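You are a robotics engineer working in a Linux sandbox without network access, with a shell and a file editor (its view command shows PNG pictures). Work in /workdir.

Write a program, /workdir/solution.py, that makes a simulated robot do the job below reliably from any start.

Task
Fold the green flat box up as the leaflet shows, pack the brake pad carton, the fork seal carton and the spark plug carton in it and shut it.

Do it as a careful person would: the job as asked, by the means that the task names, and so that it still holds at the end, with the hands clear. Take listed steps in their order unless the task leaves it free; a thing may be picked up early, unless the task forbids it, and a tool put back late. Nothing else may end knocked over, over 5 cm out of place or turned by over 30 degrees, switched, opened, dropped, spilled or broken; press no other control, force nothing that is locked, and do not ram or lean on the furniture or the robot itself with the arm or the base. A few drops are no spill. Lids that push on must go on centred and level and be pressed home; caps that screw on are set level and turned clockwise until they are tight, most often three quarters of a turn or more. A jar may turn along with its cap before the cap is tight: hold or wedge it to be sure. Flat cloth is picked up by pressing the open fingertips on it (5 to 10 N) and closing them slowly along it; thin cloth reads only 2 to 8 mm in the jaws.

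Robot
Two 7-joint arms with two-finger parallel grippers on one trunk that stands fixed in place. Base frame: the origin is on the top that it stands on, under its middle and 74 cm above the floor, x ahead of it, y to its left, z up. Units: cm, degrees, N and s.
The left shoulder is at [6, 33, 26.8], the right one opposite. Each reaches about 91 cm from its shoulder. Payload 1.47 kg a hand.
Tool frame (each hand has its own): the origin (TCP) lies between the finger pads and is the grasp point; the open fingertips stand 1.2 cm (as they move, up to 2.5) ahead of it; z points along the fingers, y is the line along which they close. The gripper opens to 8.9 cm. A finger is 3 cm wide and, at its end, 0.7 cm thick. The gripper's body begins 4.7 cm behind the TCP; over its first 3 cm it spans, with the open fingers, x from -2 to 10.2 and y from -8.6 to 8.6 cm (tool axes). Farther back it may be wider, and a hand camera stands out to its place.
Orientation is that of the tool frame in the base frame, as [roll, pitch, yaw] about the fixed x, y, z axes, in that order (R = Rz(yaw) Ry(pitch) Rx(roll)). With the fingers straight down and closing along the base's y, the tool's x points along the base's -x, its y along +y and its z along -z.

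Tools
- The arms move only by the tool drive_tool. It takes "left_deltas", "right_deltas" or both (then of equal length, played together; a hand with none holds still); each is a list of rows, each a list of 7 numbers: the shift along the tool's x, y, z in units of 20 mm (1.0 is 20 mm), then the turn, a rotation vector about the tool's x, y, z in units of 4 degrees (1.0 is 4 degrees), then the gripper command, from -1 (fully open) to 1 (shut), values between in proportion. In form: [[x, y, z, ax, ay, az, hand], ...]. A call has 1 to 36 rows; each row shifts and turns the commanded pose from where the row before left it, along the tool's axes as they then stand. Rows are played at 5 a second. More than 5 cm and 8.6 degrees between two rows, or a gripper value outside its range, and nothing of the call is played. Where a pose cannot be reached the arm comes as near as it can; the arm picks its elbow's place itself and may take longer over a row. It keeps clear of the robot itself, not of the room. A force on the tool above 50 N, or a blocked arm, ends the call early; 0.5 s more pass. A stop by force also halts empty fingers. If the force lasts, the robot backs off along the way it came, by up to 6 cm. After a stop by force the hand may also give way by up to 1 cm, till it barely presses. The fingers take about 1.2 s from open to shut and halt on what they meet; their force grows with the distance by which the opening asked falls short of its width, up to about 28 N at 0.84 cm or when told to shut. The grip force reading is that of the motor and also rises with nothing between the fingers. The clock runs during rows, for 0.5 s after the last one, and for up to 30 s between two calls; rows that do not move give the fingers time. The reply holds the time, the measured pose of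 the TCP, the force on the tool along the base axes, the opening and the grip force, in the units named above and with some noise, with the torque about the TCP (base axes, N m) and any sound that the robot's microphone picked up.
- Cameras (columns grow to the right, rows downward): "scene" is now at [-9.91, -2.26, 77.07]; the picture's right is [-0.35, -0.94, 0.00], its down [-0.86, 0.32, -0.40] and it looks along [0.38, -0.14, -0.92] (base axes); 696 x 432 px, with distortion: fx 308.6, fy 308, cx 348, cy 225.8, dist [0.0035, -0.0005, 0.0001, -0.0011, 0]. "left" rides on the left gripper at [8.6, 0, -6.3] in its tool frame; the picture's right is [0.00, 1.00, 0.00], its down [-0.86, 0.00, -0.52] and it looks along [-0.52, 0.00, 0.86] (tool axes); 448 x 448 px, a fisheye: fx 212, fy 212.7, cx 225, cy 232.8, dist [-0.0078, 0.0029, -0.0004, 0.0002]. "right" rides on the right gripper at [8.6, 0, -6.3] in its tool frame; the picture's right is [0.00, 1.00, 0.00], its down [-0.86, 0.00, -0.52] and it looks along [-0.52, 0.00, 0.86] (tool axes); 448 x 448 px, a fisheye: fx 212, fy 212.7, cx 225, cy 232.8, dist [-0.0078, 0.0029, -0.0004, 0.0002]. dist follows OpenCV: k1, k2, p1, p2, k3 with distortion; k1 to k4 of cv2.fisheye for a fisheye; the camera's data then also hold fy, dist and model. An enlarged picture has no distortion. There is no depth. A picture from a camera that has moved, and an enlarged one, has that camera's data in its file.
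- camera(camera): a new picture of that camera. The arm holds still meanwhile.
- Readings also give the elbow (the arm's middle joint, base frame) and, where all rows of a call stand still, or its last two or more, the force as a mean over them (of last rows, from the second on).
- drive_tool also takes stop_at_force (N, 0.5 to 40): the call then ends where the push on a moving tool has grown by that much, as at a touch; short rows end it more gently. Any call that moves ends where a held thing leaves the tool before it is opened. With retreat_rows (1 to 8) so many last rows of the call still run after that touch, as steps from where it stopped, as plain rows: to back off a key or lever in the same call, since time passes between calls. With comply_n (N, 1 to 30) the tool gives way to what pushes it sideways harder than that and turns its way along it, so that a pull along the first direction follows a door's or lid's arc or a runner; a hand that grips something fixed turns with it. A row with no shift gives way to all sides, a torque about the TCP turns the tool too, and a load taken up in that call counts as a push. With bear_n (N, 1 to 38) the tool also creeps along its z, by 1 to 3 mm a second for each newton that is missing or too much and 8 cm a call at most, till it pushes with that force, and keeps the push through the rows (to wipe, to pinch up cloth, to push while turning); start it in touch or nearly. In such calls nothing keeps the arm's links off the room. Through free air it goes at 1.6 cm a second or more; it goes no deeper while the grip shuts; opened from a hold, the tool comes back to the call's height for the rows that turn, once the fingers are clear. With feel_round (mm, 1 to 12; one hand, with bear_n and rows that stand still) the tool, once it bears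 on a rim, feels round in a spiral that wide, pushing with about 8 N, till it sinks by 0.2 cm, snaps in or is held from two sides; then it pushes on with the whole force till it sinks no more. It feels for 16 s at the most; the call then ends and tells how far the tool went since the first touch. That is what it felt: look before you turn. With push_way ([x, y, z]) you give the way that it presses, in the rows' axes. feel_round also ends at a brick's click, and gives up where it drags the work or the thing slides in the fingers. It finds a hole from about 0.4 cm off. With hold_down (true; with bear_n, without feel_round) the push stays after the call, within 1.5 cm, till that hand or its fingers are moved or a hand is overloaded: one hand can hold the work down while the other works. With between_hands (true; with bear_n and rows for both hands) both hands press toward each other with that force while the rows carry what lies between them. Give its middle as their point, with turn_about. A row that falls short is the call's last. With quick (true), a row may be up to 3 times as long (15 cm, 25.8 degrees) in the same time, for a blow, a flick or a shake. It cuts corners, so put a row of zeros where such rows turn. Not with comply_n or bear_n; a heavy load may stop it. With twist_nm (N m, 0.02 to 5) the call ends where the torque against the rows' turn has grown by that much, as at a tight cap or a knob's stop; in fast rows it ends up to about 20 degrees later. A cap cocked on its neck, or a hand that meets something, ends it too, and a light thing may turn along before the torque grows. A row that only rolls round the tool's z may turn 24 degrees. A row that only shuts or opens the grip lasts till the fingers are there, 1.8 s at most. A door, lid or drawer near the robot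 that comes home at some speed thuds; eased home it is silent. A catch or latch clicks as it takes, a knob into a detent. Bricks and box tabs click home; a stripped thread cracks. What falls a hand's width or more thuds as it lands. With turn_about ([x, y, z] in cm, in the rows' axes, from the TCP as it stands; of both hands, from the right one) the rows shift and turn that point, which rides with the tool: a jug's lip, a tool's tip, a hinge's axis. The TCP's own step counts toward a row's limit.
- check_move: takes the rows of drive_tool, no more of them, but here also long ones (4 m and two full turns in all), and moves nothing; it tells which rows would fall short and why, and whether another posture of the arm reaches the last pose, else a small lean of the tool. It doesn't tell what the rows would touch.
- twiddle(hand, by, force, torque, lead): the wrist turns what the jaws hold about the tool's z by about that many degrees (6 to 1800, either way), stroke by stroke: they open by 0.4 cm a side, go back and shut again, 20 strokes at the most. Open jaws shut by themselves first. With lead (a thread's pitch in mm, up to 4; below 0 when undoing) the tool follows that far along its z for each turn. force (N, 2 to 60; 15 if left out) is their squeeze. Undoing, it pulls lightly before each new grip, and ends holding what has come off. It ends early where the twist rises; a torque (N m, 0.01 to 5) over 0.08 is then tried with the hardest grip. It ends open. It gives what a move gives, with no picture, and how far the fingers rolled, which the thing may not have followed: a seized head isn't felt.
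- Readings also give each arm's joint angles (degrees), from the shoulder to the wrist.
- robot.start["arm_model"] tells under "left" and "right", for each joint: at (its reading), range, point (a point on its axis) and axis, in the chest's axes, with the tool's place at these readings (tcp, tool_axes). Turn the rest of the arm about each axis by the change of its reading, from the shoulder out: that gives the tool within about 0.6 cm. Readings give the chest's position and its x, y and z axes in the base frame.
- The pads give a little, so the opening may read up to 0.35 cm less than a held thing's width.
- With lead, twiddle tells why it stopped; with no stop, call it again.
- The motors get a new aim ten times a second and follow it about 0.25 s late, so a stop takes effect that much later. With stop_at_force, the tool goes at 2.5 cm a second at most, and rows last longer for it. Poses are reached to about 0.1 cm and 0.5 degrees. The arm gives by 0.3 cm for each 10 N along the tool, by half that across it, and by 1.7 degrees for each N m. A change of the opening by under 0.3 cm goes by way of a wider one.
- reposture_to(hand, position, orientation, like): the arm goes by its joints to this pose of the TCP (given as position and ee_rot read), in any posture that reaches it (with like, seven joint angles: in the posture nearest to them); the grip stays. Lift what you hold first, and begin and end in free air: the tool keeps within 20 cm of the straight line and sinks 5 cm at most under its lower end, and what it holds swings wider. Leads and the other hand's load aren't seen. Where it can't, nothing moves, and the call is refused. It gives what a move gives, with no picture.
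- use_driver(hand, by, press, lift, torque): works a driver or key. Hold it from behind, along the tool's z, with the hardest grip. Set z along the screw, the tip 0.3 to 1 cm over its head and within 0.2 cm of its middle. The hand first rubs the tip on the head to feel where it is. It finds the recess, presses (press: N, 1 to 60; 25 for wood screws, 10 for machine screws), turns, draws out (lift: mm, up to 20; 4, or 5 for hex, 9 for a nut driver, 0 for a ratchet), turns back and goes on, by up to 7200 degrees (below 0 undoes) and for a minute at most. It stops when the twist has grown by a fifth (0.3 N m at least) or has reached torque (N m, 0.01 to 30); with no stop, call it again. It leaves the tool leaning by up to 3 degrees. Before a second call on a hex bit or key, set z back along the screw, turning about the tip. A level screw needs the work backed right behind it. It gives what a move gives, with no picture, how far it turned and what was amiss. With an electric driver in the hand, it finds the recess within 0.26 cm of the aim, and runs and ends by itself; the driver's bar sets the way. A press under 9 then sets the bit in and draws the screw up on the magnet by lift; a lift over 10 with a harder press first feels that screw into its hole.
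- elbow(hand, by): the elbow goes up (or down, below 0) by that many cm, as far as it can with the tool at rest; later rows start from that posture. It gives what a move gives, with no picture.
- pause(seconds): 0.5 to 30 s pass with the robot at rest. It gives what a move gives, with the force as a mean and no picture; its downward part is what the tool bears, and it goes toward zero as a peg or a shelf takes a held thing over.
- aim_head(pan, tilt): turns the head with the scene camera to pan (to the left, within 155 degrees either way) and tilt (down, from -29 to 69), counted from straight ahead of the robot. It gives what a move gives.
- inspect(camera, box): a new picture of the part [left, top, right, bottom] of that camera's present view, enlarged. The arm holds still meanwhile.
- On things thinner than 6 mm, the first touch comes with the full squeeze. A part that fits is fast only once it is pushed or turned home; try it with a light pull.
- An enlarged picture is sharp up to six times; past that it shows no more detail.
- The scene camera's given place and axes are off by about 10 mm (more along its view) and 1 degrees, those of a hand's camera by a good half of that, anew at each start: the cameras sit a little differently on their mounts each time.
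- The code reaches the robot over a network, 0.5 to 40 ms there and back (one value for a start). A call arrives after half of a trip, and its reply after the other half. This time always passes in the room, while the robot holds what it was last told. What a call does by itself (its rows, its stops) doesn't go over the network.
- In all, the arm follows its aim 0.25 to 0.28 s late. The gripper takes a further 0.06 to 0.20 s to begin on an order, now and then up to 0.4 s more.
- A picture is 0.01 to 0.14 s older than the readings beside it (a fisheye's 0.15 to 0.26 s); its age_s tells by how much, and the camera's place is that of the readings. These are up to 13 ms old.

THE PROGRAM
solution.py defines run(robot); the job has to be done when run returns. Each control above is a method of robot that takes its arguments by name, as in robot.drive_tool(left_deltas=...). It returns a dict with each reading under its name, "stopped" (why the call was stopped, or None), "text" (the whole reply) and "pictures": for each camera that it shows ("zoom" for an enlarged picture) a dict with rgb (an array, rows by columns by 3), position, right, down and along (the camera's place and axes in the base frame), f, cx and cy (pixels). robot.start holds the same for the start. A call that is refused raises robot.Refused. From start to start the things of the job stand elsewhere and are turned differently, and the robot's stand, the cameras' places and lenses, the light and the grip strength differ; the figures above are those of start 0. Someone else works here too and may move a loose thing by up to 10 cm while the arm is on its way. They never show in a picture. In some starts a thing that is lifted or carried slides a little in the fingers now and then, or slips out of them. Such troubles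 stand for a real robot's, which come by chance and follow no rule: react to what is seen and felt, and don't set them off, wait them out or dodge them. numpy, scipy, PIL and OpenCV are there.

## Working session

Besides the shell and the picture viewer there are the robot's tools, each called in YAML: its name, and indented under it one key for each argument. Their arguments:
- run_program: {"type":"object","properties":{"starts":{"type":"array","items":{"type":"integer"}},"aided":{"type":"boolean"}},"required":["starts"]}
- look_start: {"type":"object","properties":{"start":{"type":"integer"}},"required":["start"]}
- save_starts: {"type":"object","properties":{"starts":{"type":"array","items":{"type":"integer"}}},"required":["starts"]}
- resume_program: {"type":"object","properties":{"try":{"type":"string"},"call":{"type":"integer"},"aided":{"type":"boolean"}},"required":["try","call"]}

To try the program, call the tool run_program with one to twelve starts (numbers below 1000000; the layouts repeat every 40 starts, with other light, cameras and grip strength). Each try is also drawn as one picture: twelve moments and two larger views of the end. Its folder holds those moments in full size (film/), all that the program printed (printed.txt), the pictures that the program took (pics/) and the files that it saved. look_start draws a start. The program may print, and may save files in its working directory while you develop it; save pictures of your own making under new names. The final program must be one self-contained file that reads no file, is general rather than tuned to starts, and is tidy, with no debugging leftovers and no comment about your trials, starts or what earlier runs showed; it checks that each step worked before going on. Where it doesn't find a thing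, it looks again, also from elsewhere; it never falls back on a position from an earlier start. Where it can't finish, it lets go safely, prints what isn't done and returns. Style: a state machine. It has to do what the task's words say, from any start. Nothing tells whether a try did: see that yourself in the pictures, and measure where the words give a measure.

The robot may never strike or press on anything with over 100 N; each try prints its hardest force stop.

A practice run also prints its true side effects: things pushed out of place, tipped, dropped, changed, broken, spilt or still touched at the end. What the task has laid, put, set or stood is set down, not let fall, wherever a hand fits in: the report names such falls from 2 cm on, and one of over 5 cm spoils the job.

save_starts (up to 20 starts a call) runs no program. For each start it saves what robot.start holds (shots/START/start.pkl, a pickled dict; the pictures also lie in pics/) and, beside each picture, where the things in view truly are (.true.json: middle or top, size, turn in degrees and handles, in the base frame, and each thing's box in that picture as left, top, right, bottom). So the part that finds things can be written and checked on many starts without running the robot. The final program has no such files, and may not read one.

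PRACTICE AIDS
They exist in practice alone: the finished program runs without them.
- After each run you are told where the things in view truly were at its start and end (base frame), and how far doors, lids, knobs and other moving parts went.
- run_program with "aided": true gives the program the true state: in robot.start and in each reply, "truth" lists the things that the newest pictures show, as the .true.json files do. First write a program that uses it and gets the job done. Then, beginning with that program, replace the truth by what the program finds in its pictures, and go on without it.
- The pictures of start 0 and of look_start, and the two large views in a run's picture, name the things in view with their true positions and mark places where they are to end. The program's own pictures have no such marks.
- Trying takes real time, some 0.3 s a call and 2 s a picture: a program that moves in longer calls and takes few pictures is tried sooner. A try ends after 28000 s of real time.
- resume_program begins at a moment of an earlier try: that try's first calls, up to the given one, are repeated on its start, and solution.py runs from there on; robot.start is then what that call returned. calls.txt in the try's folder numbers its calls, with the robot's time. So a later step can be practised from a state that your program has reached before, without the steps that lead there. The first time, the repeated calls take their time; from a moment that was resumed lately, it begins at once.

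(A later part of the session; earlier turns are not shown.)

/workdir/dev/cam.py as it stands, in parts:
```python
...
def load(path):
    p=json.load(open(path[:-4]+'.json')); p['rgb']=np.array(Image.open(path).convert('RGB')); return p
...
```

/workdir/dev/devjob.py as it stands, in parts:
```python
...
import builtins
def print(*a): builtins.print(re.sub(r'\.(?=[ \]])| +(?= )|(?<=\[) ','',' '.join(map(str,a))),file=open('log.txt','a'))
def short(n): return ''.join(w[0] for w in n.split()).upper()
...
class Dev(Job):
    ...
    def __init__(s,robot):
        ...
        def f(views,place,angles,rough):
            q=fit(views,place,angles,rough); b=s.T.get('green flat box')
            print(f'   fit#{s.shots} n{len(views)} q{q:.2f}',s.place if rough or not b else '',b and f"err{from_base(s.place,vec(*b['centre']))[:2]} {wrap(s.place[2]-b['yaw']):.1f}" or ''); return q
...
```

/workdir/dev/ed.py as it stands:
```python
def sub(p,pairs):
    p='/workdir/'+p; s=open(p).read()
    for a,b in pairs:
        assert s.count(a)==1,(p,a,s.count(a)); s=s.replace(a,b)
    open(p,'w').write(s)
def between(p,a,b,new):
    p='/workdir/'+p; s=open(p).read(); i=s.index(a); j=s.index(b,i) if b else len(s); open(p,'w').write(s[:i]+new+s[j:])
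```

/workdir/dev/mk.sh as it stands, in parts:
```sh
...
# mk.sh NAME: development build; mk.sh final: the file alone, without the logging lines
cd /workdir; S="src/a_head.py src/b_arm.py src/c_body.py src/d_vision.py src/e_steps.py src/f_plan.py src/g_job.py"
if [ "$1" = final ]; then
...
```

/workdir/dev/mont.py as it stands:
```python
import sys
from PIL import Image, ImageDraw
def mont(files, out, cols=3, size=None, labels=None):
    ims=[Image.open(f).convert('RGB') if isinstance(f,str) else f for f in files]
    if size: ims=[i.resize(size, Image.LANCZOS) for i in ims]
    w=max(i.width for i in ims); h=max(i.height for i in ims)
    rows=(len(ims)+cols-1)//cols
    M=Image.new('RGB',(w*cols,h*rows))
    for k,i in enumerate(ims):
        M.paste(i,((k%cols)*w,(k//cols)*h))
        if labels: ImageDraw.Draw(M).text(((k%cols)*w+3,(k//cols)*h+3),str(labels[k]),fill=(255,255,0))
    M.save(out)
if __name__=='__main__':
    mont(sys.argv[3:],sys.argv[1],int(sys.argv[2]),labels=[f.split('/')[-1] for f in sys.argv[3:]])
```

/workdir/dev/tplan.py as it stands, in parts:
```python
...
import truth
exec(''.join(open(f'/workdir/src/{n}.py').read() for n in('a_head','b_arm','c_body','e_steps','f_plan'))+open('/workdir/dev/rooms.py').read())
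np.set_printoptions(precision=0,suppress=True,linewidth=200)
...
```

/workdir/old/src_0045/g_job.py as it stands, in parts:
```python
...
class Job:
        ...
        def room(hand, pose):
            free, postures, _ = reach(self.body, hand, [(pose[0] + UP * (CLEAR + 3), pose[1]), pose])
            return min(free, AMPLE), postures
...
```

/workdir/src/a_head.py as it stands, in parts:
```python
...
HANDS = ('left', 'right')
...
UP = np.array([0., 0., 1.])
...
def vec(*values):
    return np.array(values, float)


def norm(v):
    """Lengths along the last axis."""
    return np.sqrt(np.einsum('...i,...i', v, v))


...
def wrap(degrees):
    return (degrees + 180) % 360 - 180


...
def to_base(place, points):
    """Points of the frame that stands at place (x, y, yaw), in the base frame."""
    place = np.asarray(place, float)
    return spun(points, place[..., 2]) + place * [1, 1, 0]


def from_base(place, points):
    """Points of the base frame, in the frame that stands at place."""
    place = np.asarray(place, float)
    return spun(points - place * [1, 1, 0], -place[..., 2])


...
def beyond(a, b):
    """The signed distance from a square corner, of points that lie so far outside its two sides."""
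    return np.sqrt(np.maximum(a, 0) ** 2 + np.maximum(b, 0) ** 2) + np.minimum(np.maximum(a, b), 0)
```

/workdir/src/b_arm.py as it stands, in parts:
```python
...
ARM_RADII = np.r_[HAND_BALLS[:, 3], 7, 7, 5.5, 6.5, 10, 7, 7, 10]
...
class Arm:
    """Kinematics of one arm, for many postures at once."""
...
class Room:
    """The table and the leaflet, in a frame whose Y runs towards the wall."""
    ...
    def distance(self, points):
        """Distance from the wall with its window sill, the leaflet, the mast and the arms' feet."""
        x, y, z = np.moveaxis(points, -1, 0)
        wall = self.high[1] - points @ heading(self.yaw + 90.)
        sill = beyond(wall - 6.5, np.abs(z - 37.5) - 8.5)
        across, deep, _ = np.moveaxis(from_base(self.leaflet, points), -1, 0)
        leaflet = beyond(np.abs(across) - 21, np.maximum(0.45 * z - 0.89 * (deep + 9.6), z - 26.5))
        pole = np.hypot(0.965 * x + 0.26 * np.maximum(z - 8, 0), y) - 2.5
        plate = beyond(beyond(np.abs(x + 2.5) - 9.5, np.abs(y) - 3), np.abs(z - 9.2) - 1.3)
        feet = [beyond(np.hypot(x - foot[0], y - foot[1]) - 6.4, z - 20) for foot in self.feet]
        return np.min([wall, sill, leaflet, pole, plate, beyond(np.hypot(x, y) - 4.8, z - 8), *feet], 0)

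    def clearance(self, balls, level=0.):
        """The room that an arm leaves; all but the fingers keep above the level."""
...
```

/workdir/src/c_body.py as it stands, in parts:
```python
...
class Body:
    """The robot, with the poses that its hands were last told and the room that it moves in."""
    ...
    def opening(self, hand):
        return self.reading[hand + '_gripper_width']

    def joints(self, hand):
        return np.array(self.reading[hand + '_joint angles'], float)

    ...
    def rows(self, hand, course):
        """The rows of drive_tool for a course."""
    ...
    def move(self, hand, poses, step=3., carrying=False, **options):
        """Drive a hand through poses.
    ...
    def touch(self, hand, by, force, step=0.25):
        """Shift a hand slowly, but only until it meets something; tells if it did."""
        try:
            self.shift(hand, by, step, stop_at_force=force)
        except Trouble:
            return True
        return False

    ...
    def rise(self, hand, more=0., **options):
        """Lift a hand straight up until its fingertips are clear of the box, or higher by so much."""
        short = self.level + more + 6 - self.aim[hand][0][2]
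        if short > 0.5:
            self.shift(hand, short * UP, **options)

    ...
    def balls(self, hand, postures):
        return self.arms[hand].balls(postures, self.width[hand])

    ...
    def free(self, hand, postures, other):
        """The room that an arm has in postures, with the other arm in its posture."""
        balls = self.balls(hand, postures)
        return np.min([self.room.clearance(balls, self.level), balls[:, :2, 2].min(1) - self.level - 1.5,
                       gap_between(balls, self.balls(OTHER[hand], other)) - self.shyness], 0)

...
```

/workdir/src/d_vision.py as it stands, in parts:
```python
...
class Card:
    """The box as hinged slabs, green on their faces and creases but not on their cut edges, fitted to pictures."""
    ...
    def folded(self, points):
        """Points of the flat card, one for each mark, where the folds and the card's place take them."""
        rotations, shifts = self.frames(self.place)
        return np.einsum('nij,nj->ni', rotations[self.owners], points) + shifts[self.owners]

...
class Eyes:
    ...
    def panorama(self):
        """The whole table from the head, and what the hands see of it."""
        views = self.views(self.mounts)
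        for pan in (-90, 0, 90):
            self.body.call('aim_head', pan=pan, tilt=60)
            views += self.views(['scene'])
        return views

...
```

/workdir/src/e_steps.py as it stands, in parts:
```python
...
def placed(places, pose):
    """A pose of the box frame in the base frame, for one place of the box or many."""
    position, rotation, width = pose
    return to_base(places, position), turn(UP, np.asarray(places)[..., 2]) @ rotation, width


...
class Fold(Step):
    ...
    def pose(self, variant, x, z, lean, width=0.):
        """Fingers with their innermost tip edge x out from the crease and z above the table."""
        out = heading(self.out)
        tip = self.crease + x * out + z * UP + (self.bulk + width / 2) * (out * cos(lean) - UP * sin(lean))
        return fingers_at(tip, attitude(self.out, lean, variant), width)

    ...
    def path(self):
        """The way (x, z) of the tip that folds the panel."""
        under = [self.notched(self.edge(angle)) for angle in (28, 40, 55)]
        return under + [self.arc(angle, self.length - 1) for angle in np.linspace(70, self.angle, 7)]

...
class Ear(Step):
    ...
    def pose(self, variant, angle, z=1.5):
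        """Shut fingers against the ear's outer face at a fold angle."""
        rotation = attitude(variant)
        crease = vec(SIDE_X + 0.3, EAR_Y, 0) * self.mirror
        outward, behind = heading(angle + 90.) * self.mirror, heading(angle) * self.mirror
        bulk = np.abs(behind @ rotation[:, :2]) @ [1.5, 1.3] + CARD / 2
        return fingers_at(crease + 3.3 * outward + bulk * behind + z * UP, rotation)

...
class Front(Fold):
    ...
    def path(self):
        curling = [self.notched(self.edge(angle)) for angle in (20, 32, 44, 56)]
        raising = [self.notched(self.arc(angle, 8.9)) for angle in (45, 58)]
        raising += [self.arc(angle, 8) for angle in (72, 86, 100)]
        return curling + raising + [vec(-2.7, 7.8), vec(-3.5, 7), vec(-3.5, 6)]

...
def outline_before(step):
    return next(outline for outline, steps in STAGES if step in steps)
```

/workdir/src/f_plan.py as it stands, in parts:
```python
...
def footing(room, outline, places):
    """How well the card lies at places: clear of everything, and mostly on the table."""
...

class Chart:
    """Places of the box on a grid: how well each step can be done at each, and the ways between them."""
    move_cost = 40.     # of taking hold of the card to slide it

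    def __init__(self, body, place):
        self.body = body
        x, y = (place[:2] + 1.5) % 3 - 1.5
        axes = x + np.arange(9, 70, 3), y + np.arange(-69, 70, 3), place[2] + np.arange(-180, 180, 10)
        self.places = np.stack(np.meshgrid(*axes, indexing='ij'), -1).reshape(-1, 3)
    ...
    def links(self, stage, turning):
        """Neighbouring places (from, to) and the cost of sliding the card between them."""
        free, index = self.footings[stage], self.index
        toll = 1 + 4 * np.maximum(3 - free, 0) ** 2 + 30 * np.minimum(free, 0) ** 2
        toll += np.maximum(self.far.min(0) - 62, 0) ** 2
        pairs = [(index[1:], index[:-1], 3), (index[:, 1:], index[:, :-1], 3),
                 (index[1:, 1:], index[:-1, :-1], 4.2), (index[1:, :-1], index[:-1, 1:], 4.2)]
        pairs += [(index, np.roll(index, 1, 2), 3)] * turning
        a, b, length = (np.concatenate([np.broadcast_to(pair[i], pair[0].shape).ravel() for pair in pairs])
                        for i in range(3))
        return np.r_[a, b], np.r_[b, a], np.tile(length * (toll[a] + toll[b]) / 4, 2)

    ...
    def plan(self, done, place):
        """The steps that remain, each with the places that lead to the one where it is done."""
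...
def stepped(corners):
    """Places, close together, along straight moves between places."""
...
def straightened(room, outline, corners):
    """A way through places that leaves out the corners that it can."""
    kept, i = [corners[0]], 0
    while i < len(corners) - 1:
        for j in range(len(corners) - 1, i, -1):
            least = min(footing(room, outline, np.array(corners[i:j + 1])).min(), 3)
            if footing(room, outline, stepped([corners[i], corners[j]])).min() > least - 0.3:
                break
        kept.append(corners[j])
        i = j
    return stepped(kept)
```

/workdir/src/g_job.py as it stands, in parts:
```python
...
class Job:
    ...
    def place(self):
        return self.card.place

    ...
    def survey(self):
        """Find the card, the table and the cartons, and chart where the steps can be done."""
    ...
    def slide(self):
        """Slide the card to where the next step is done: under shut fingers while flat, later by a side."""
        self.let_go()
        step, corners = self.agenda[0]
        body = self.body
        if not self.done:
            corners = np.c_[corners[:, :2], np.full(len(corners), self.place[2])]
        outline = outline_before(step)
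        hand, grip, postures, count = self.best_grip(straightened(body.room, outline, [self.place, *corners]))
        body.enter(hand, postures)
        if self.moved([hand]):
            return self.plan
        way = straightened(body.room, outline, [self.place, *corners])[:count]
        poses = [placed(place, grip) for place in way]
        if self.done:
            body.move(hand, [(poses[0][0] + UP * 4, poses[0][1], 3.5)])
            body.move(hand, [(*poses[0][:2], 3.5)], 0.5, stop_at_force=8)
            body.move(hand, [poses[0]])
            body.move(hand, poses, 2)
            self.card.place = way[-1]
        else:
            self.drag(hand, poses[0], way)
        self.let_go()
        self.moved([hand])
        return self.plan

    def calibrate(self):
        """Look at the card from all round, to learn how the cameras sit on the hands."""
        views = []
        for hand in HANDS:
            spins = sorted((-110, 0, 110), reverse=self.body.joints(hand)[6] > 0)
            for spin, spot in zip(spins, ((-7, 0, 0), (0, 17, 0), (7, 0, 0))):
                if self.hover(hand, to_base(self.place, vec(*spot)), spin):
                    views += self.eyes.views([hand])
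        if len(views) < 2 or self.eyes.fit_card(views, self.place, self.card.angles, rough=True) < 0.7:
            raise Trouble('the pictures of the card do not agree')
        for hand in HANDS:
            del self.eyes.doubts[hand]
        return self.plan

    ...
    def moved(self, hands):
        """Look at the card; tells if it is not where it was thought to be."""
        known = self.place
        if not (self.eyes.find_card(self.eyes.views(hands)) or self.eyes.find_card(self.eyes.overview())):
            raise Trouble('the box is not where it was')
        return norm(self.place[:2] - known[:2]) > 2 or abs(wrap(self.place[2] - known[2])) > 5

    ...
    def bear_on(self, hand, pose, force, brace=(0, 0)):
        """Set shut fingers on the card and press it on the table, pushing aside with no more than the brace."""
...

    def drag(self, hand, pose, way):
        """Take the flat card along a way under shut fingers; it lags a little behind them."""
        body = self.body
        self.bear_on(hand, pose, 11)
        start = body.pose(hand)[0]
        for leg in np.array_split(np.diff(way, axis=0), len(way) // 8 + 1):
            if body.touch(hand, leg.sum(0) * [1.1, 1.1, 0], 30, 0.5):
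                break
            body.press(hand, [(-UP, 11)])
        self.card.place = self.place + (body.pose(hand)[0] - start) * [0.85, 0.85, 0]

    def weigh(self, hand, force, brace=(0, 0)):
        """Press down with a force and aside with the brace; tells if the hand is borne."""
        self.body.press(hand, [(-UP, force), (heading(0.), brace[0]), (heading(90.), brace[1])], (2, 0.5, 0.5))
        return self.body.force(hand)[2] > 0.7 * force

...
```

```bash
cd /workdir && export OMP_NUM_THREADS=1 OPENBLAS_NUM_THREADS=1 && cat > dev/leaf.py <<'E'
import sys,glob,pickle,numpy as np
np.set_printoptions(precision=1,suppress=True,linewidth=200)
for run in sorted(sum((glob.glob(f'/workdir/runs/{p}_*') for p in sys.argv[1:]),[])):
    first={}; last={}; out=''; seen=0
    fs=sorted(glob.glob(run+'/shot*.pkl'))
    for k,f in enumerate(fs):
        d=pickle.load(open(f,'rb'))
        for t in d['now'] or []:
            n=t['name']
            if 'green flat' in n or 'carton' in n or 'centre' not in t: continue
            p=np.array([*t['centre'][:2],t.get('yaw',0)]); first.setdefault(n,p)
            if n=='box leaflet': seen=k
            if n in last and np.linalg.norm((p-last[n])[:2])>0.25: out+=f' | shot{k} done{len(d["done"])} {n} {p-last[n]}'
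            last[n]=p
    try: est=pickle.load(open(run+'/survey.pkl','rb'))['room'][3]; e=est-first['box leaflet']; e[2]=(e[2]+180)%360-180
    except Exception: e=None
    print(run[14:],f'seen to {seen}/{len(fs)}','est err',e,out)
print(list(first))
E
python dev/leaf.py 068 069 074
```

```text
068_start41 seen to 115/132 est err [0.1 0.1 0. ]  | shot29 done0 box leaflet [ 4.2  1.6 -5. ]
068_start44 seen to 85/172 est err [-0.4 -0.9 -0.5]  | shot85 done0 box leaflet [ 2.1  0.8 -4. ]
068_start45 seen to 114/115 est err [ 0.4 -0.7  0. ] 
068_start46 seen to 0/6 est err None 
068_start51 seen to 122/123 est err [ 2.1 -1.4 -2. ]  | shot21 done0 box leaflet [ 1.  -1.3  0. ] | shot33 done1 box leaflet [0.8 1.5 4. ]
068_start53 seen to 111/123 est err [ 1.  -0.5 -0.5] 
068_start54 seen to 122/123 est err [-0.5  0.2  0. ] 
068_start59 seen to 15/123 est err [-0.2  1.6  0. ] 
068_start63 seen to 136/137 est err [-0.2  1.  -1.5]  | shot31 done1 box leaflet [0.6 1.5 0. ]
068_start73 seen to 155/160 est err [-1.1 -0.2 -0.5] 
069_start46 seen to 169/170 est err [ 0.3 -0.6 -1.5] 
069_start57 seen to 131/132 est err [-0.5 -0.   0.5] 
069_start58 seen to 23/130 est err [ 0.3  0.5 -1. ] 
069_start60 seen to 115/132 est err [-0.2 -0.1 -1. ]  | shot25 done0 box leaflet [ 2.3  1.3 -7. ]
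069_start61 seen to 87/125 est err [-0.1  0.  -0.5] 
069_start62 seen to 120/121 est err [ 0.4 -0.1 -0.5] 
069_start66 seen to 5/12 est err None 
069_start68 seen to 203/235 est err [ 1.1  0.2 -2.5] 
069_start71 seen to 87/147 est err [-0.2 -0.1 -2. ] 
069_start76 seen to 7/127 est err [-0.2  1.5  0. ] 
074_start50 seen to 168/193 est err [0.6 0.6 3. ] 
074_start66 seen to 190/191 est err [-0.  -0.5 -1. ] 
074_start69 seen to 128/129 est err [ 2.6 -3.6 -8. ]  | shot32 done0 box leaflet [ 0.4  0.4 -2. ] | shot86 done7 box leaflet [ 0.7  0.7 -2. ]
074_start70 seen to 124/125 est err [ 0.6 -0.2  1. ] 
074_start72 seen to 183/199 est err [-0.4  0.   2.5] 
074_start74 seen to 123/124 est err [-0.9 -0.9  1. ] 
074_start75 seen to 196/197 est err [ 0.3 -0.1  0. ] 
074_start77 seen to 11/118 est err [ 0.3 -0.2 -1.5] 
074_start78 seen to 126/127 est err [ 0.9 -0.7 -0.5] 
074_start79 seen to 116/117 est err [ 0.3 -0.4  1. ] 
['box leaflet']
```

```bash
cd /workdir && export OMP_NUM_THREADS=1 OPENBLAS_NUM_THREADS=1 && cat > /tmp/leaf2.py <<'E'
import sys,glob,pickle,re
exec(''.join(open(f'/workdir/src/{n}.py').read() for n in('a_head','b_arm','c_body','d_vision','e_steps','f_plan')))
np.set_printoptions(precision=0,suppress=True,linewidth=200)
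def ld(leaf,P):
    L=from_base(leaf,P); return beyond(np.abs(L[...,0])-21,np.maximum(0.45*L[...,2]-0.89*(L[...,1]+9.6),L[...,2]-26.5))
for run,k in (('068_start41',29),('068_start44',85),('068_start51',21),('068_start51',33),('068_start63',31),('069_start60',25),('074_start69',32),('074_start69',86)):
    print('==',run,k); rows=[]
    for i in range(k,-1,-1):
        d=pickle.load(open(f'/workdir/runs/{run}/shot{i:03d}.pkl','rb')); rows.insert(0,(i,d))
        if i<k and any(t['name']=='box leaflet' for t in d['now']): break
    t=rows[0][1]['truth']['box leaflet']; leaf=vec(*t['centre'][:2],t['yaw']); last=None
    for i,d in rows[-9:]:
        A={h:Arm(d['model'],h) for h in HANDS}; s=''
        for h in HANDS:
            g=ld(leaf,A[h].balls(np.array(d['reading'][h+'_joint angles']),d['reading'][h+'_gripper_width']))-ARM_RADII; s+=f" {h[0]}{np.array(d['reading'][h+'_position'])} {g.min():.1f}b{g.argmin()}"
        c=Card(); b=d['truth']['green flat box']; c.place=vec(*b['centre'][:2],b['yaw']); c.angles=d['angles']
        s+=f' card{c.place} {ld(leaf,c.folded(c.marks)).min():.1f}'
        if s!=last: print(' ',i,re.sub(r'\.(?=[ \]])| +(?= )|(?<=\[) ','',s))
        last=s
    n=0
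    for l in open(f'/workdir/runs/{run}/log.txt'):
        m=re.match(r' *fit#(\d+)',l)
        if m: n=int(m[1])
        if (' == ' in l or re.match(r'[a-z_]+: ',l)) and rows[0][0]-2<=n<=k: print('    ',n,l.strip()[:110])
E
python /tmp/leaf2.py
```

```text
== 068_start41 29
  21  l[32 18 50] 42.7b1 r[37 -15 12] 17.2b8 card[33 -27 -50] -2.2
  23  l[32 18 50] 42.6b1 r[18 9 12] 38.2b8 card[33 -27 -50] -2.2
  24  l[32 18 50] 42.6b1 r[18 9 6] 38.2b8 card[33 -27 -50] -2.2
  25  l[32 18 50] 42.6b1 r[12 12 10] 49.4b10 card[33 -27 -50] -2.2
  26  l[32 18 50] 42.6b1 r[12 12 11] 49.6b10 card[33 -27 -50] -2.2
  27  l[32 18 50] 42.7b1 r[30 18 12] 37.9b14 card[33 -27 -50] -2.2
  28  l[32 18 50] 42.7b1 r[30 18 6] 36.7b14 card[33 -27 -50] -2.2
  29  l[32 18 50] 42.6b1 r[63 -36 10] 11.9b1 card[33 -27 -50] -2.2
     23 t190 r857 #111 == clear_way left side [33.4 -26.9 -50.6]
     23 t229 r917 #134 == clear_way left side [33.4 -26.9 -50.6]
     23 t268 r977 #160 == slide left side [33.4 -26.9 -50.6] [27.8 -12.2 -54.5]
== 068_start44 85
  77  l[32 18 50] 49.0b8 r[44 -14 11] 17.2b8 card[36 -28 -61] -2.8
  79  l[32 18 50] 49.0b8 r[42 -24 12] 18.3b8 card[36 -28 -61] -2.8
  80  l[32 18 50] 49.0b8 r[42 -40 12] 27.1b8 card[37 -39 -63] 0.9
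  81  l[31 -26 21] 31.9b8 r[27 -54 37] 54.5b21 card[37 -39 -63] 0.9
  82  l[43 -18 21] 23.4b7 r[27 -54 37] 54.5b21 card[37 -39 -63] 0.9
  83  l[30 -22 21] 36.4b0 r[27 -54 37] 54.5b21 card[37 -39 -63] 0.9
  84  l[21 7 50] 54.7b10 r[34 -33 21] 36.1b6 card[37 -39 -63] 0.9
  85  l[21 7 50] 54.7b10 r[52 -31 21] 19.9b8 card[37 -39 -63] 0.9
     18 t112 r771 #65 == clear_way left side [48.7 -61.8 -24.5]
     18 clear_way: the right arm was stopped on its way: stopped (right hand): the held thing left the tool; the comma
     38 t213 r934 #123 == clear_way left side [49 -62.1 -24.6]
     38 t253 r997 #148 == clear_way left side [49 -62.1 -24.6]
     38 clear_way: the right arm was stopped on its way: stopped (right hand): the held thing left the tool; the comma
     56 t318 r1117 #189 == clear_way right side [49.6 -62.2 -24.2]
     56 clear_way: the right arm was stopped on its way: stopped (right hand): the held thing left the tool; the comma
     70 t381 r1224 #230 == clear_way left side [48.8 -62.4 -24.5]
     70 t416 r1273 #253 == slide left side [48.8 -62.4 -24.5] [42.6 -23.2 -24.6]
     79 t461 r1369 #276 == slide left side [36.4 -27.3 -61.2] [36.6 -41.2 -64.6]
     81 t486 r1402 #290 == calibrate left side [37.3 -39.1 -62.7]
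== 068_start51 21
  19  l[33 21 11] 2.2b6 r[15 0 11] 19.7b8 card[32 -32 -69] -0.0
  20  l[29 -27 21] 26.4b18 r[32 -48 50] 47.6b21 card[32 -32 -69] 0.1
  21  l[43 -21 21] 19.5b1 r[32 -48 50] 47.6b21 card[32 -32 -69] 0.1
== 068_start51 33
  25  l[21 7 50] 30.5b21 r[34 -40 21] 37.3b8 card[32 -32 -69] -0.1
  26  l[31 -30 12] 24.4b18 r[38 -48 11] 33.9b8 card[32 -32 -69] -0.1
  28  l[31 -30 3] 21.5b8 r[38 -48 11] 33.9b8 card[32 -33 -69] -0.0
  30  l[31 -30 3] 21.5b8 r[37 -46 11] 33.7b8 card[32 -33 -69] -0.1
  32  l[21 8 37] 22.0b8 r[38 -41 14] 30.2b8 card[32 -32 -69] -0.1
  33  l[21 8 37] 21.9b8 r[54 -18 12] 7.5b0 card[50 -27 50] 3.8
     26 t165 r598 #96 == fold right side [31.9 -32.4 -69.3]
     32 t230 r704 #140 == slide left side [32 -32.6 -69.2] [49.6 -27.2 50.4]
== 068_start63 31
  23  l[21 7 50] 28.4b0 r[35 -37 21] 35.8b1 card[29 -33 -34] 0.2
  24  l[27 -31 11] 23.2b18 r[43 -42 11] 26.2b8 card[29 -33 -34] 0.2
  26  l[28 -31 3] 21.5b18 r[43 -42 11] 26.2b8 card[30 -34 -34] 0.4
  28  l[28 -32 2] 21.5b18 r[41 -41 11] 26.1b8 card[29 -34 -34] 0.4
  30  l[21 8 37] 18.9b8 r[36 -42 14] 30.9b8 card[29 -34 -34] 0.3
  31  l[21 8 37] 18.9b8 r[49 -21 11] 11.0b0 card[41 -27 56] 8.2
     24 t180 r587 #110 == fold right side [29.3 -33.4 -33.9]
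     30 t244 r691 #152 == slide left side [29.3 -33.6 -34 ] [41.3 -27.3 56.4]
== 069_start60 25
  17  l[32 18 50] 39.9b1 r[12 3 11] 39.5b8 card[49 -57 -18] 3.7
  18  l[32 18 50] 39.9b1 r[51 -52 12] 28.0b1 card[49 -57 -18] 3.7
  19  l[32 18 50] 39.9b1 r[34 -5 11] 17.9b8 card[28 -17 -63] -0.7
  23  l[32 18 50] 39.9b1 r[18 12 12] 41.9b10 card[28 -17 -63] -0.7
  24  l[32 18 50] 39.9b1 r[18 12 6] 40.8b10 card[28 -17 -63] -0.7
  25  l[32 18 50] 39.9b1 r[57 -27 10] 8.4b1 card[28 -17 -63] -0.7
     23 t193 r738 #113 == clear_way left side [27.7 -17.4 -62.9]
     23 t231 r792 #136 == clear_way left side [27.7 -17.4 -62.9]
     23 t267 r839 #161 == clear_way left side [27.7 -17.4 -62.9]
     23 t299 r880 #184 == calibrate left side [27.7 -17.4 -62.9]
== 074_start69 32
  24  l[16 -15 10] 32.9b10 r[35 -25 50] 39.2b0 card[50 -57 -50] 1.6
  25  l[16 -15 11] 33.5b10 r[35 -25 50] 39.2b0 card[50 -57 -50] 1.6
  26  l[16 -15 11] 33.5b10 r[55 -54 12] 24.7b8 card[50 -57 -50] 1.6
  27  l[16 -15 11] 33.5b10 r[38 -33 12] 21.7b8 card[38 -42 -53] -0.9
  28  l[28 -22 21] 31.2b0 r[26 -45 24] 41.4b8 card[38 -42 -53] -0.9
  29  l[42 -18 21] 16.3b1 r[26 -45 24] 41.4b8 card[38 -42 -53] -0.9
  30  l[31 -23 21] 25.0b8 r[26 -45 24] 41.4b8 card[38 -42 -53] -0.9
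  31  l[21 7 50] 44.6b4 r[34 -36 21] 33.8b8 card[38 -42 -53] -0.9
  32  l[21 7 50] 44.6b4 r[51 -31 21] 18.1b8 card[38 -42 -53] -0.9
     28 t214 r633 #139 == calibrate right side [37.9 -41.5 -52.5]
== 074_start69 86
  78  l[39 -30 2] 14.7b8 r[37 -43 14] 31.9b1 card[39 -34 -10] -0.1
  80  l[39 -30 2] 14.7b8 r[37 -43 15] 33.1b1 card[39 -34 -10] -0.2
  82  l[39 -30 2] 14.7b8 r[37 -43 15] 32.9b1 card[39 -34 -10] -0.2
  84  l[40 -30 2] 14.3b8 r[38 -40 14] 30.7b1 card[39 -32 -11] -0.5
  86  l[21 8 37] 38.6b8 r[49 -30 14] 15.8b8 card[39 -32 -11] -0.3
     34 t240 r675 #160 == fold right side [37.9 -41.7 -52.3]
     40 t302 r816 #205 == slide left side [37.9 -42 -52.4] [35.3 -39.4 -99.8]
     42 t328 r862 #219 == fold left side [35.1 -39.4 -99.6]
     48 t384 r965 #258 == fold left front ear [35.3 -39.8 -99.8]
     54 t424 r1030 #280 == fold right back ear [35.1 -39.6 -99.8]
     60 t461 r1089 #303 == slide right front ear [ 35.2 -39.4 -100.2] [38.3 -33.4 -9.8]
     62 t489 r1127 #316 == fold left back ear [38.5 -33.4 -9.6]
     68 t519 r1180 #335 == fold right front ear [38.5 -33.5 -9.7]
     74 t557 r1245 #359 == fold front wall [38.4 -33.5 -9.8]
     86 t747 r1589 #499 == slide left lid wing [39.1 -31.4 -11 ] [35.3 -27.4 0.2]
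```

```bash
cd /workdir && export OMP_NUM_THREADS=1 OPENBLAS_NUM_THREADS=1 && python - <<'E'
import sys; sys.path.insert(0,'dev'); from ed import *
sub('src/b_arm.py',[("beyond(np.abs(across) - 21, np.maximum","beyond(np.abs(across) - 22.5, np.maximum")])
sub('src/c_body.py',[
("balls(postures, self.width[hand])","balls(postures, max(self.width[hand], self.opening(hand)))"),
('''        """The room that an arm has in postures, with the other arm in its posture."""
        balls = self.balls(hand, postures)
        return np.min([self.room.clearance(balls, self.level), balls[:, :2, 2].min(1) - self.level - 1.5,
''','''        """The room that an arm and its load have in postures, with the other arm in its posture."""
        balls, load = self.balls(hand, postures), 5.5 * (self.opening(hand) > self.width[hand] + 1.5)
        return np.min([self.room.clearance(balls, self.level), balls[:, :2, 2].min(1) - self.level - 1.5,
                       self.room.distance(balls[:, :2].mean(1)) - load,
''')])
sub('src/d_vision.py',[("for pan in (-90, 0, 90):","for pan in (-90, 90, 0):")])
sub('src/f_plan.py',[
("toll = 1 + 4 * np.maximum(3 - free, 0) ** 2 + 30 * np.minimum(free, 0) ** 2","toll = 1 + np.maximum([6, 3, 0] - free[:, None], 0) ** 2 @ [0.15, 4, 30]"),
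("np.array(corners[i:j + 1])).min(), 3)","np.array(corners[i:j + 1])).min(), 6)"),
])
between('src/g_job.py','    def drag(self','    def weigh(self','''    def drag(self, hand, grip, way):
        """Take the flat card along a way under shut fingers, with a look after each leg, since it lags and turns."""
        body = self.body
        for *_, goal in np.array_split(way, len(way) // 9 + 1):
            self.bear_on(hand, placed(self.place, grip), 11)
            start = body.pose(hand)[0]
            body.touch(hand, (goal - self.place) * [1.1, 1.1, 0], 30, 0.5)
            self.card.place = self.place + (body.pose(hand)[0] - start) * [0.85, 0.85, 0]
            body.rise(hand)
            self.moved([hand])
            if norm(self.place[:2] - goal[:2]) > 4 or abs(wrap(self.place[2] - goal[2])) > 4:
                break

''')
sub('src/g_job.py',[('''        poses = [placed(place, grip) for place in way]
        if self.done:
            body.move(hand, [(poses[0][0] + UP * 4, poses[0][1], 3.5)])
            body.move(hand, [(*poses[0][:2], 3.5)], 0.5, stop_at_force=8)
            body.move(hand, [poses[0]])
            body.move(hand, poses, 2)
            self.card.place = way[-1]
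        else:
            self.drag(hand, poses[0], way)
''','''        if not self.done:
            self.drag(hand, grip, way)
            return self.plan
        poses = [placed(place, grip) for place in way]
        body.move(hand, [(poses[0][0] + UP * 4, poses[0][1], 3.5)])
        body.move(hand, [(*poses[0][:2], 3.5)], 0.5, stop_at_force=8)
        body.move(hand, [poses[0]])
        body.move(hand, poses, 2)
        self.card.place = way[-1]
''')])
E
grep -n -B2 -A22 "def drag" src/g_job.py | tail -14; cat dev/ed.py | tail -5; sed -n '/^def straightened/,$p' src/f_plan.py; grep -n -A12 "^STAGES\|^def outline_before" src/e_steps.py | cut -c1-150 | head -50
```

```text
356-            self.moved([hand])
357-            if norm(self.place[:2] - goal[:2]) > 4 or abs(wrap(self.place[2] - goal[2])) > 4:
358-                break
359-
360-    def weigh(self, hand, force, brace=(0, 0)):
361-        """Press down with a force and aside with the brace; tells if the hand is borne."""
362-        self.body.press(hand, [(-UP, force), (heading(0.), brace[0]), (heading(90.), brace[1])], (2, 0.5, 0.5))
363-        return self.body.force(hand)[2] > 0.7 * force
364-
365-    def let_go(self):
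366-        """Put down what is carried, and lift both hands off the card, the holding one last."""
367-        body = self.body
368-        if self.load:
369-            try:
    for a,b in pairs:
        assert s.count(a)==1,(p,a,s.count(a)); s=s.replace(a,b)
    open(p,'w').write(s)
def between(p,a,b,new):
    p='/workdir/'+p; s=open(p).read(); i=s.index(a); j=s.index(b,i) if b else len(s); open(p,'w').write(s[:i]+new+s[j:])
def straightened(room, outline, corners):
    """A way through places that leaves out the corners that it can."""
    kept, i = [corners[0]], 0
    while i < len(corners) - 1:
        for j in range(len(corners) - 1, i, -1):
            least = min(footing(room, outline, np.array(corners[i:j + 1])).min(), 6)
            if footing(room, outline, stepped([corners[i], corners[j]])).min() > least - 0.3:
                break
        kept.append(corners[j])
        i = j
    return stepped(kept)


527:STAGES = [  # the card's outline before each stage, and the stage's steps, whose order is free
528-    (FLAT, [Fold('left side', (-SIDE_X, 0), 180., WALL, 152, (2, 0)),
529-            Fold('right side', (SIDE_X, 0), 0., WALL, 152, (-2, 0))]),
530-    (SIDES_UP, [Ear('left front ear', -1, -1), Ear('right front ear', 1, -1),
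531-                Ear('left back ear', -1, 1), Ear('right back ear', 1, 1)]),
532-    (SIDES_UP, [Front()]),
533-    (FRONT_UP, [Fold('left lid wing', (-WING_X, 22.2), 180., 4., 163, (2, 21)),
534-                Fold('right lid wing', (WING_X, 22.2), 0., 4., 163, (-2, 21)),
535-                Fold('lid flap', (0, FLAP_Y), 90., 3.96, 106, (0, 18))]),
536-    (WINGS_UP, [Pack()]),
537-    (WINGS_UP, [Lid()])]
538-STEPS = [step for _, steps in STAGES for step in steps]
539-
--
541:def outline_before(step):
542-    return next(outline for outline, steps in STAGES if step in steps)
543-
```

```bash
cd /workdir && export OMP_NUM_THREADS=1 OPENBLAS_NUM_THREADS=1 && python - <<'E'
import sys; sys.path.insert(0,'dev'); from ed import *
sub('src/f_plan.py',[
('''        free, index = self.footings[stage], self.index
        toll = 1 + np.maximum([6, 3, 0] - free[:, None], 0) ** 2 @ [0.15, 4, 30]
        toll += np.maximum(self.far.min(0) - 62, 0) ** 2
''','''        index, toll = self.index, tolls(self.footings[stage]) + np.maximum(self.far.min(0) - 62, 0) ** 2
'''),
('''class Chart:''','''def tolls(footings):
    """The costs of sliding the card by a centimetre with these footings."""
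    return 1 + np.maximum([6, 3, 0] - footings[:, None], 0) ** 2 @ [0.15, 4, 30]


class Chart:'''),
('''            least = min(footing(room, outline, np.array(corners[i:j + 1])).min(), 6)
            if footing(room, outline, stepped([corners[i], corners[j]])).min() > least - 0.3:
''','''            bent, straight = (footing(room, outline, stepped(corners[i:j + 1:stride])) for stride in (1, j - i))
            if straight.min() > min(bent.min(), 3) - 0.3 and tolls(straight).mean() < 1.1 * tolls(bent).mean():
''')])
E
cat > /tmp/plans.py <<'E'
import sys,glob,pickle,re,time
D='/workdir/src' if sys.argv[1]=='new' else '/workdir/old/src_1425'
exec(''.join(open(f'{D}/{n}.py').read() for n in('a_head','b_arm','c_body','d_vision','e_steps','f_plan','g_job')))
np.set_printoptions(precision=0,suppress=True,linewidth=200)
def short(n): return ''.join(w[0] for w in n.split()).upper()
def ld(leaf,P):
    L=from_base(leaf,P); return beyond(np.abs(L[...,0])-21,np.maximum(0.45*L[...,2]-0.89*(L[...,1]+9.6),L[...,2]-26.5))
for run in sys.argv[2:]:
    S=pickle.load(open(f'/workdir/runs/{run}/survey.pkl','rb'))
    class R: start={**S['start'],'pictures':{}}; pause=lambda s,**k:{**s.start}
    b=Body(R()); b.room=Room(*S['room'],[a.foot for a in b.arms.values()])
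    ch=Chart(b,S['place']); out=f"{run[9:]} {sys.argv[1]} {S['place']}"; at=S['place']
    for step,way in ch.plan([],S['place']):
        if len(way)>1:
            t=time.time(); w=straightened(b.room,outline_before(step),[at,*way]); d=ld(b.room.leaflet,to_base(w[:,None],outline_before(step))).min(1); at=way[-1]
            out+=f' ->{way[-1]}<{d[0]:.1f} {d[2:].min():.1f} {d[-1]:.1f} n{len(w)} {time.time()-t:.1f}s>'
        out+=f' {short(step.name)}'
    print(re.sub(r'\.(?=[ \]])| +(?= )|(?<=\[) ','',out),flush=True)
E
time (for m in old new; do python /tmp/plans.py $m 068_start41 068_start44 069_start60 068_start51 068_start63 & done; wait) 2>&1 | sort
```

```text
41 new [52 -57 -24] ->[34 -42 -24]<1.2 2.1 3.7 n18 0.0s> RS ->[43 -30 56]<3.7 4.4 4.4 n22 0.0s> LS LFE RBE ->[40 -33 -4]<7.2 3.3 3.3 n17 0.0s> RFE LBE FW LLW ->[ 34 -21 -124]<3.3 3.0 3.3 n43 0.0s> RLW LF C L
41 old [52 -57 -24] ->[37 -24 -24]<1.2 1.2 2.0 n30 0.0s> RS LS LBE RBE ->[46 -30 6]<2.4 2.1 2.1 n9 0.0s> LFE RFE FW LLW ->[ 34 -21 -124]<2.4 0.8 3.3 n39 0.0s> RLW LF C L
44 new [49 -62 -25] ->[40 -26 -25]<7.6 3.2 3.8 n30 0.0s> LS RS LBE RBE ->[49 -32 5]<4.3 4.1 4.1 n12 0.0s> LFE RFE FW ->[34 -26 -5]<4.5 6.8 16.7 n12 0.0s> LLW RLW LF C L
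44 old [49 -62 -25] ->[43 -23 -25]<7.6 1.6 1.6 n30 0.0s> LS RS LBE RBE ->[49 -29 -5]<4.3 2.1 2.1 n7 0.0s> LFE RFE FW LLW ->[ 34 -20 -125]<2.9 1.0 4.2 n35 0.0s> RLW LF C L
51 new [32 -33 -70] RS ->[50 -27 50]<1.2 1.0 1.3 n38 0.1s> LS LFE LBE RBE ->[35 -39 -20]<4.3 3.4 3.4 n21 0.0s> RFE FW LLW RLW ->[ 35 -18 -190]<3.4 2.9 7.7 n45 0.0s> LF C L
51 old [32 -33 -70] RS ->[50 -27 50]<1.2 -0.6 1.3 n38 0.0s> LS LBE LFE RBE ->[35 -39 -20]<4.3 3.4 3.4 n20 0.0s> RFE FW LLW RLW ->[ 44 -27 -210]<3.4 3.4 8.9 n46 0.0s> LF C L
60 new [49 -57 -18] ->[34 -15 -18]<3.9 3.5 5.6 n35 0.0s> LS RS LBE RBE ->[40 -39 22]<8.9 7.4 11.1 n18 0.0s> LFE RFE FW RLW ->[ 43 -24 -198]<11.1 4.2 5.3 n41 0.0s> LLW LF C L
60 old [49 -57 -18] ->[34 -15 -18]<3.9 1.8 5.6 n34 0.0s> LS RS LBE RBE ->[40 -39 22]<8.9 7.4 11.1 n18 0.0s> LFE RFE FW RLW ->[ 43 -24 -198]<11.1 2.7 5.3 n41 0.0s> LLW LF C L
63 new [29 -33 -34] RS ->[41 -27 56]<1.0 0.5 4.8 n25 0.0s> LS LFE RBE ->[32 -39 -34]<7.7 3.0 3.2 n25 0.0s> RFE LBE FW ->[29 -39 -24]<3.2 4.4 5.0 n7 0.0s> LLW RLW ->[ 35 -15 -184]<5.0 3.1 3.5 n43 0.0s> LF C L
63 old [29 -33 -34] RS ->[41 -27 56]<1.0 -0.4 4.8 n24 0.0s> LS LFE RBE ->[32 -39 -34]<7.7 1.2 3.2 n24 0.0s> RFE LBE FW ->[29 -36 -14]<3.2 3.0 4.0 n7 0.0s> LLW RLW ->[ 35 -15 -184]<4.0 1.7 3.5 n46 0.0s> LF C L
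real	2m34.299s
user	4m55.788s
sys	0m5.010s
```

```bash
cd /workdir && export OMP_NUM_THREADS=1 OPENBLAS_NUM_THREADS=1 && cat dev/pano.py | head -30; python - <<'E'
import pickle,cv2,numpy as np
S=pickle.load(open('runs/074_start69/survey.pkl','rb')); print(S['room'])
ims=[]
for i in (0,3,4):
    d=pickle.load(open(f'runs/074_start69/shot00{i}.pkl','rb')); ims.append(list(d['pictures'].values())[0]['rgb'][...,::-1])
print(d['truth']['box leaflet'])
import glob
for f in sorted(glob.glob('runs/074_start69/shot00*.pkl')): print(f[-7:-4],list(pickle.load(open(f,'rb'))['pictures']),end=' ')
d=pickle.load(open(f'runs/074_start69/shot006.pkl','rb')); ims.append(list(d['pictures'].values())[0]['rgb'][...,::-1])
cv2.imwrite('/tmp/sheet.png',np.hstack([ims[0],ims[3]]))
E
```

```text
import sys,pickle,time,glob; sys.path.insert(0,'/workdir/dev')
import numpy as np
from PIL import Image
from mont import mont
np.set_printoptions(precision=1,suppress=True,linewidth=200)
exec(''.join(open(f).read()+'\n' for f in sorted(glob.glob('/workdir/src/*.py'))))
def pano(run,first=0):
    d='/workdir/runs/'+run
    shots=[pickle.load(open(f'{d}/shot{i:03d}.pkl','rb')) for i in range(first,first+6)]
    class R:
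        Refused=KeyError
        def __init__(s): s.start=shots[0]['model']; s.i=0
        def pause(s,**k): return {}
        def aim_head(s,**k): return {}
        def camera(s,camera):
            s.i+=1; return dict(shots[s.i-1]['reading'],pictures=shots[s.i-1]['pictures'])
    j=Job(R()); return j,j.eyes.panorama(),shots[-1]['truth']
def allruns():
    seen={}
    for f in sorted(glob.glob('/workdir/runs/*/shot005.pkl')):
        r=f.split('/')[-2]
        if int(r[:3])>=64 and pickle.load(open(f,'rb'))['truth']: seen[r[4:]]=r
    return list(seen.values())
(np.float64(315.0), array([-60.5, -27.5]), array([98.5, 52.5]), array([ 79.19595949, -24.74873734, 309.        ]))Traceback (most recent call last):
  File "<stdin>", line 6, in <module>
KeyError: 'box leaflet'
```

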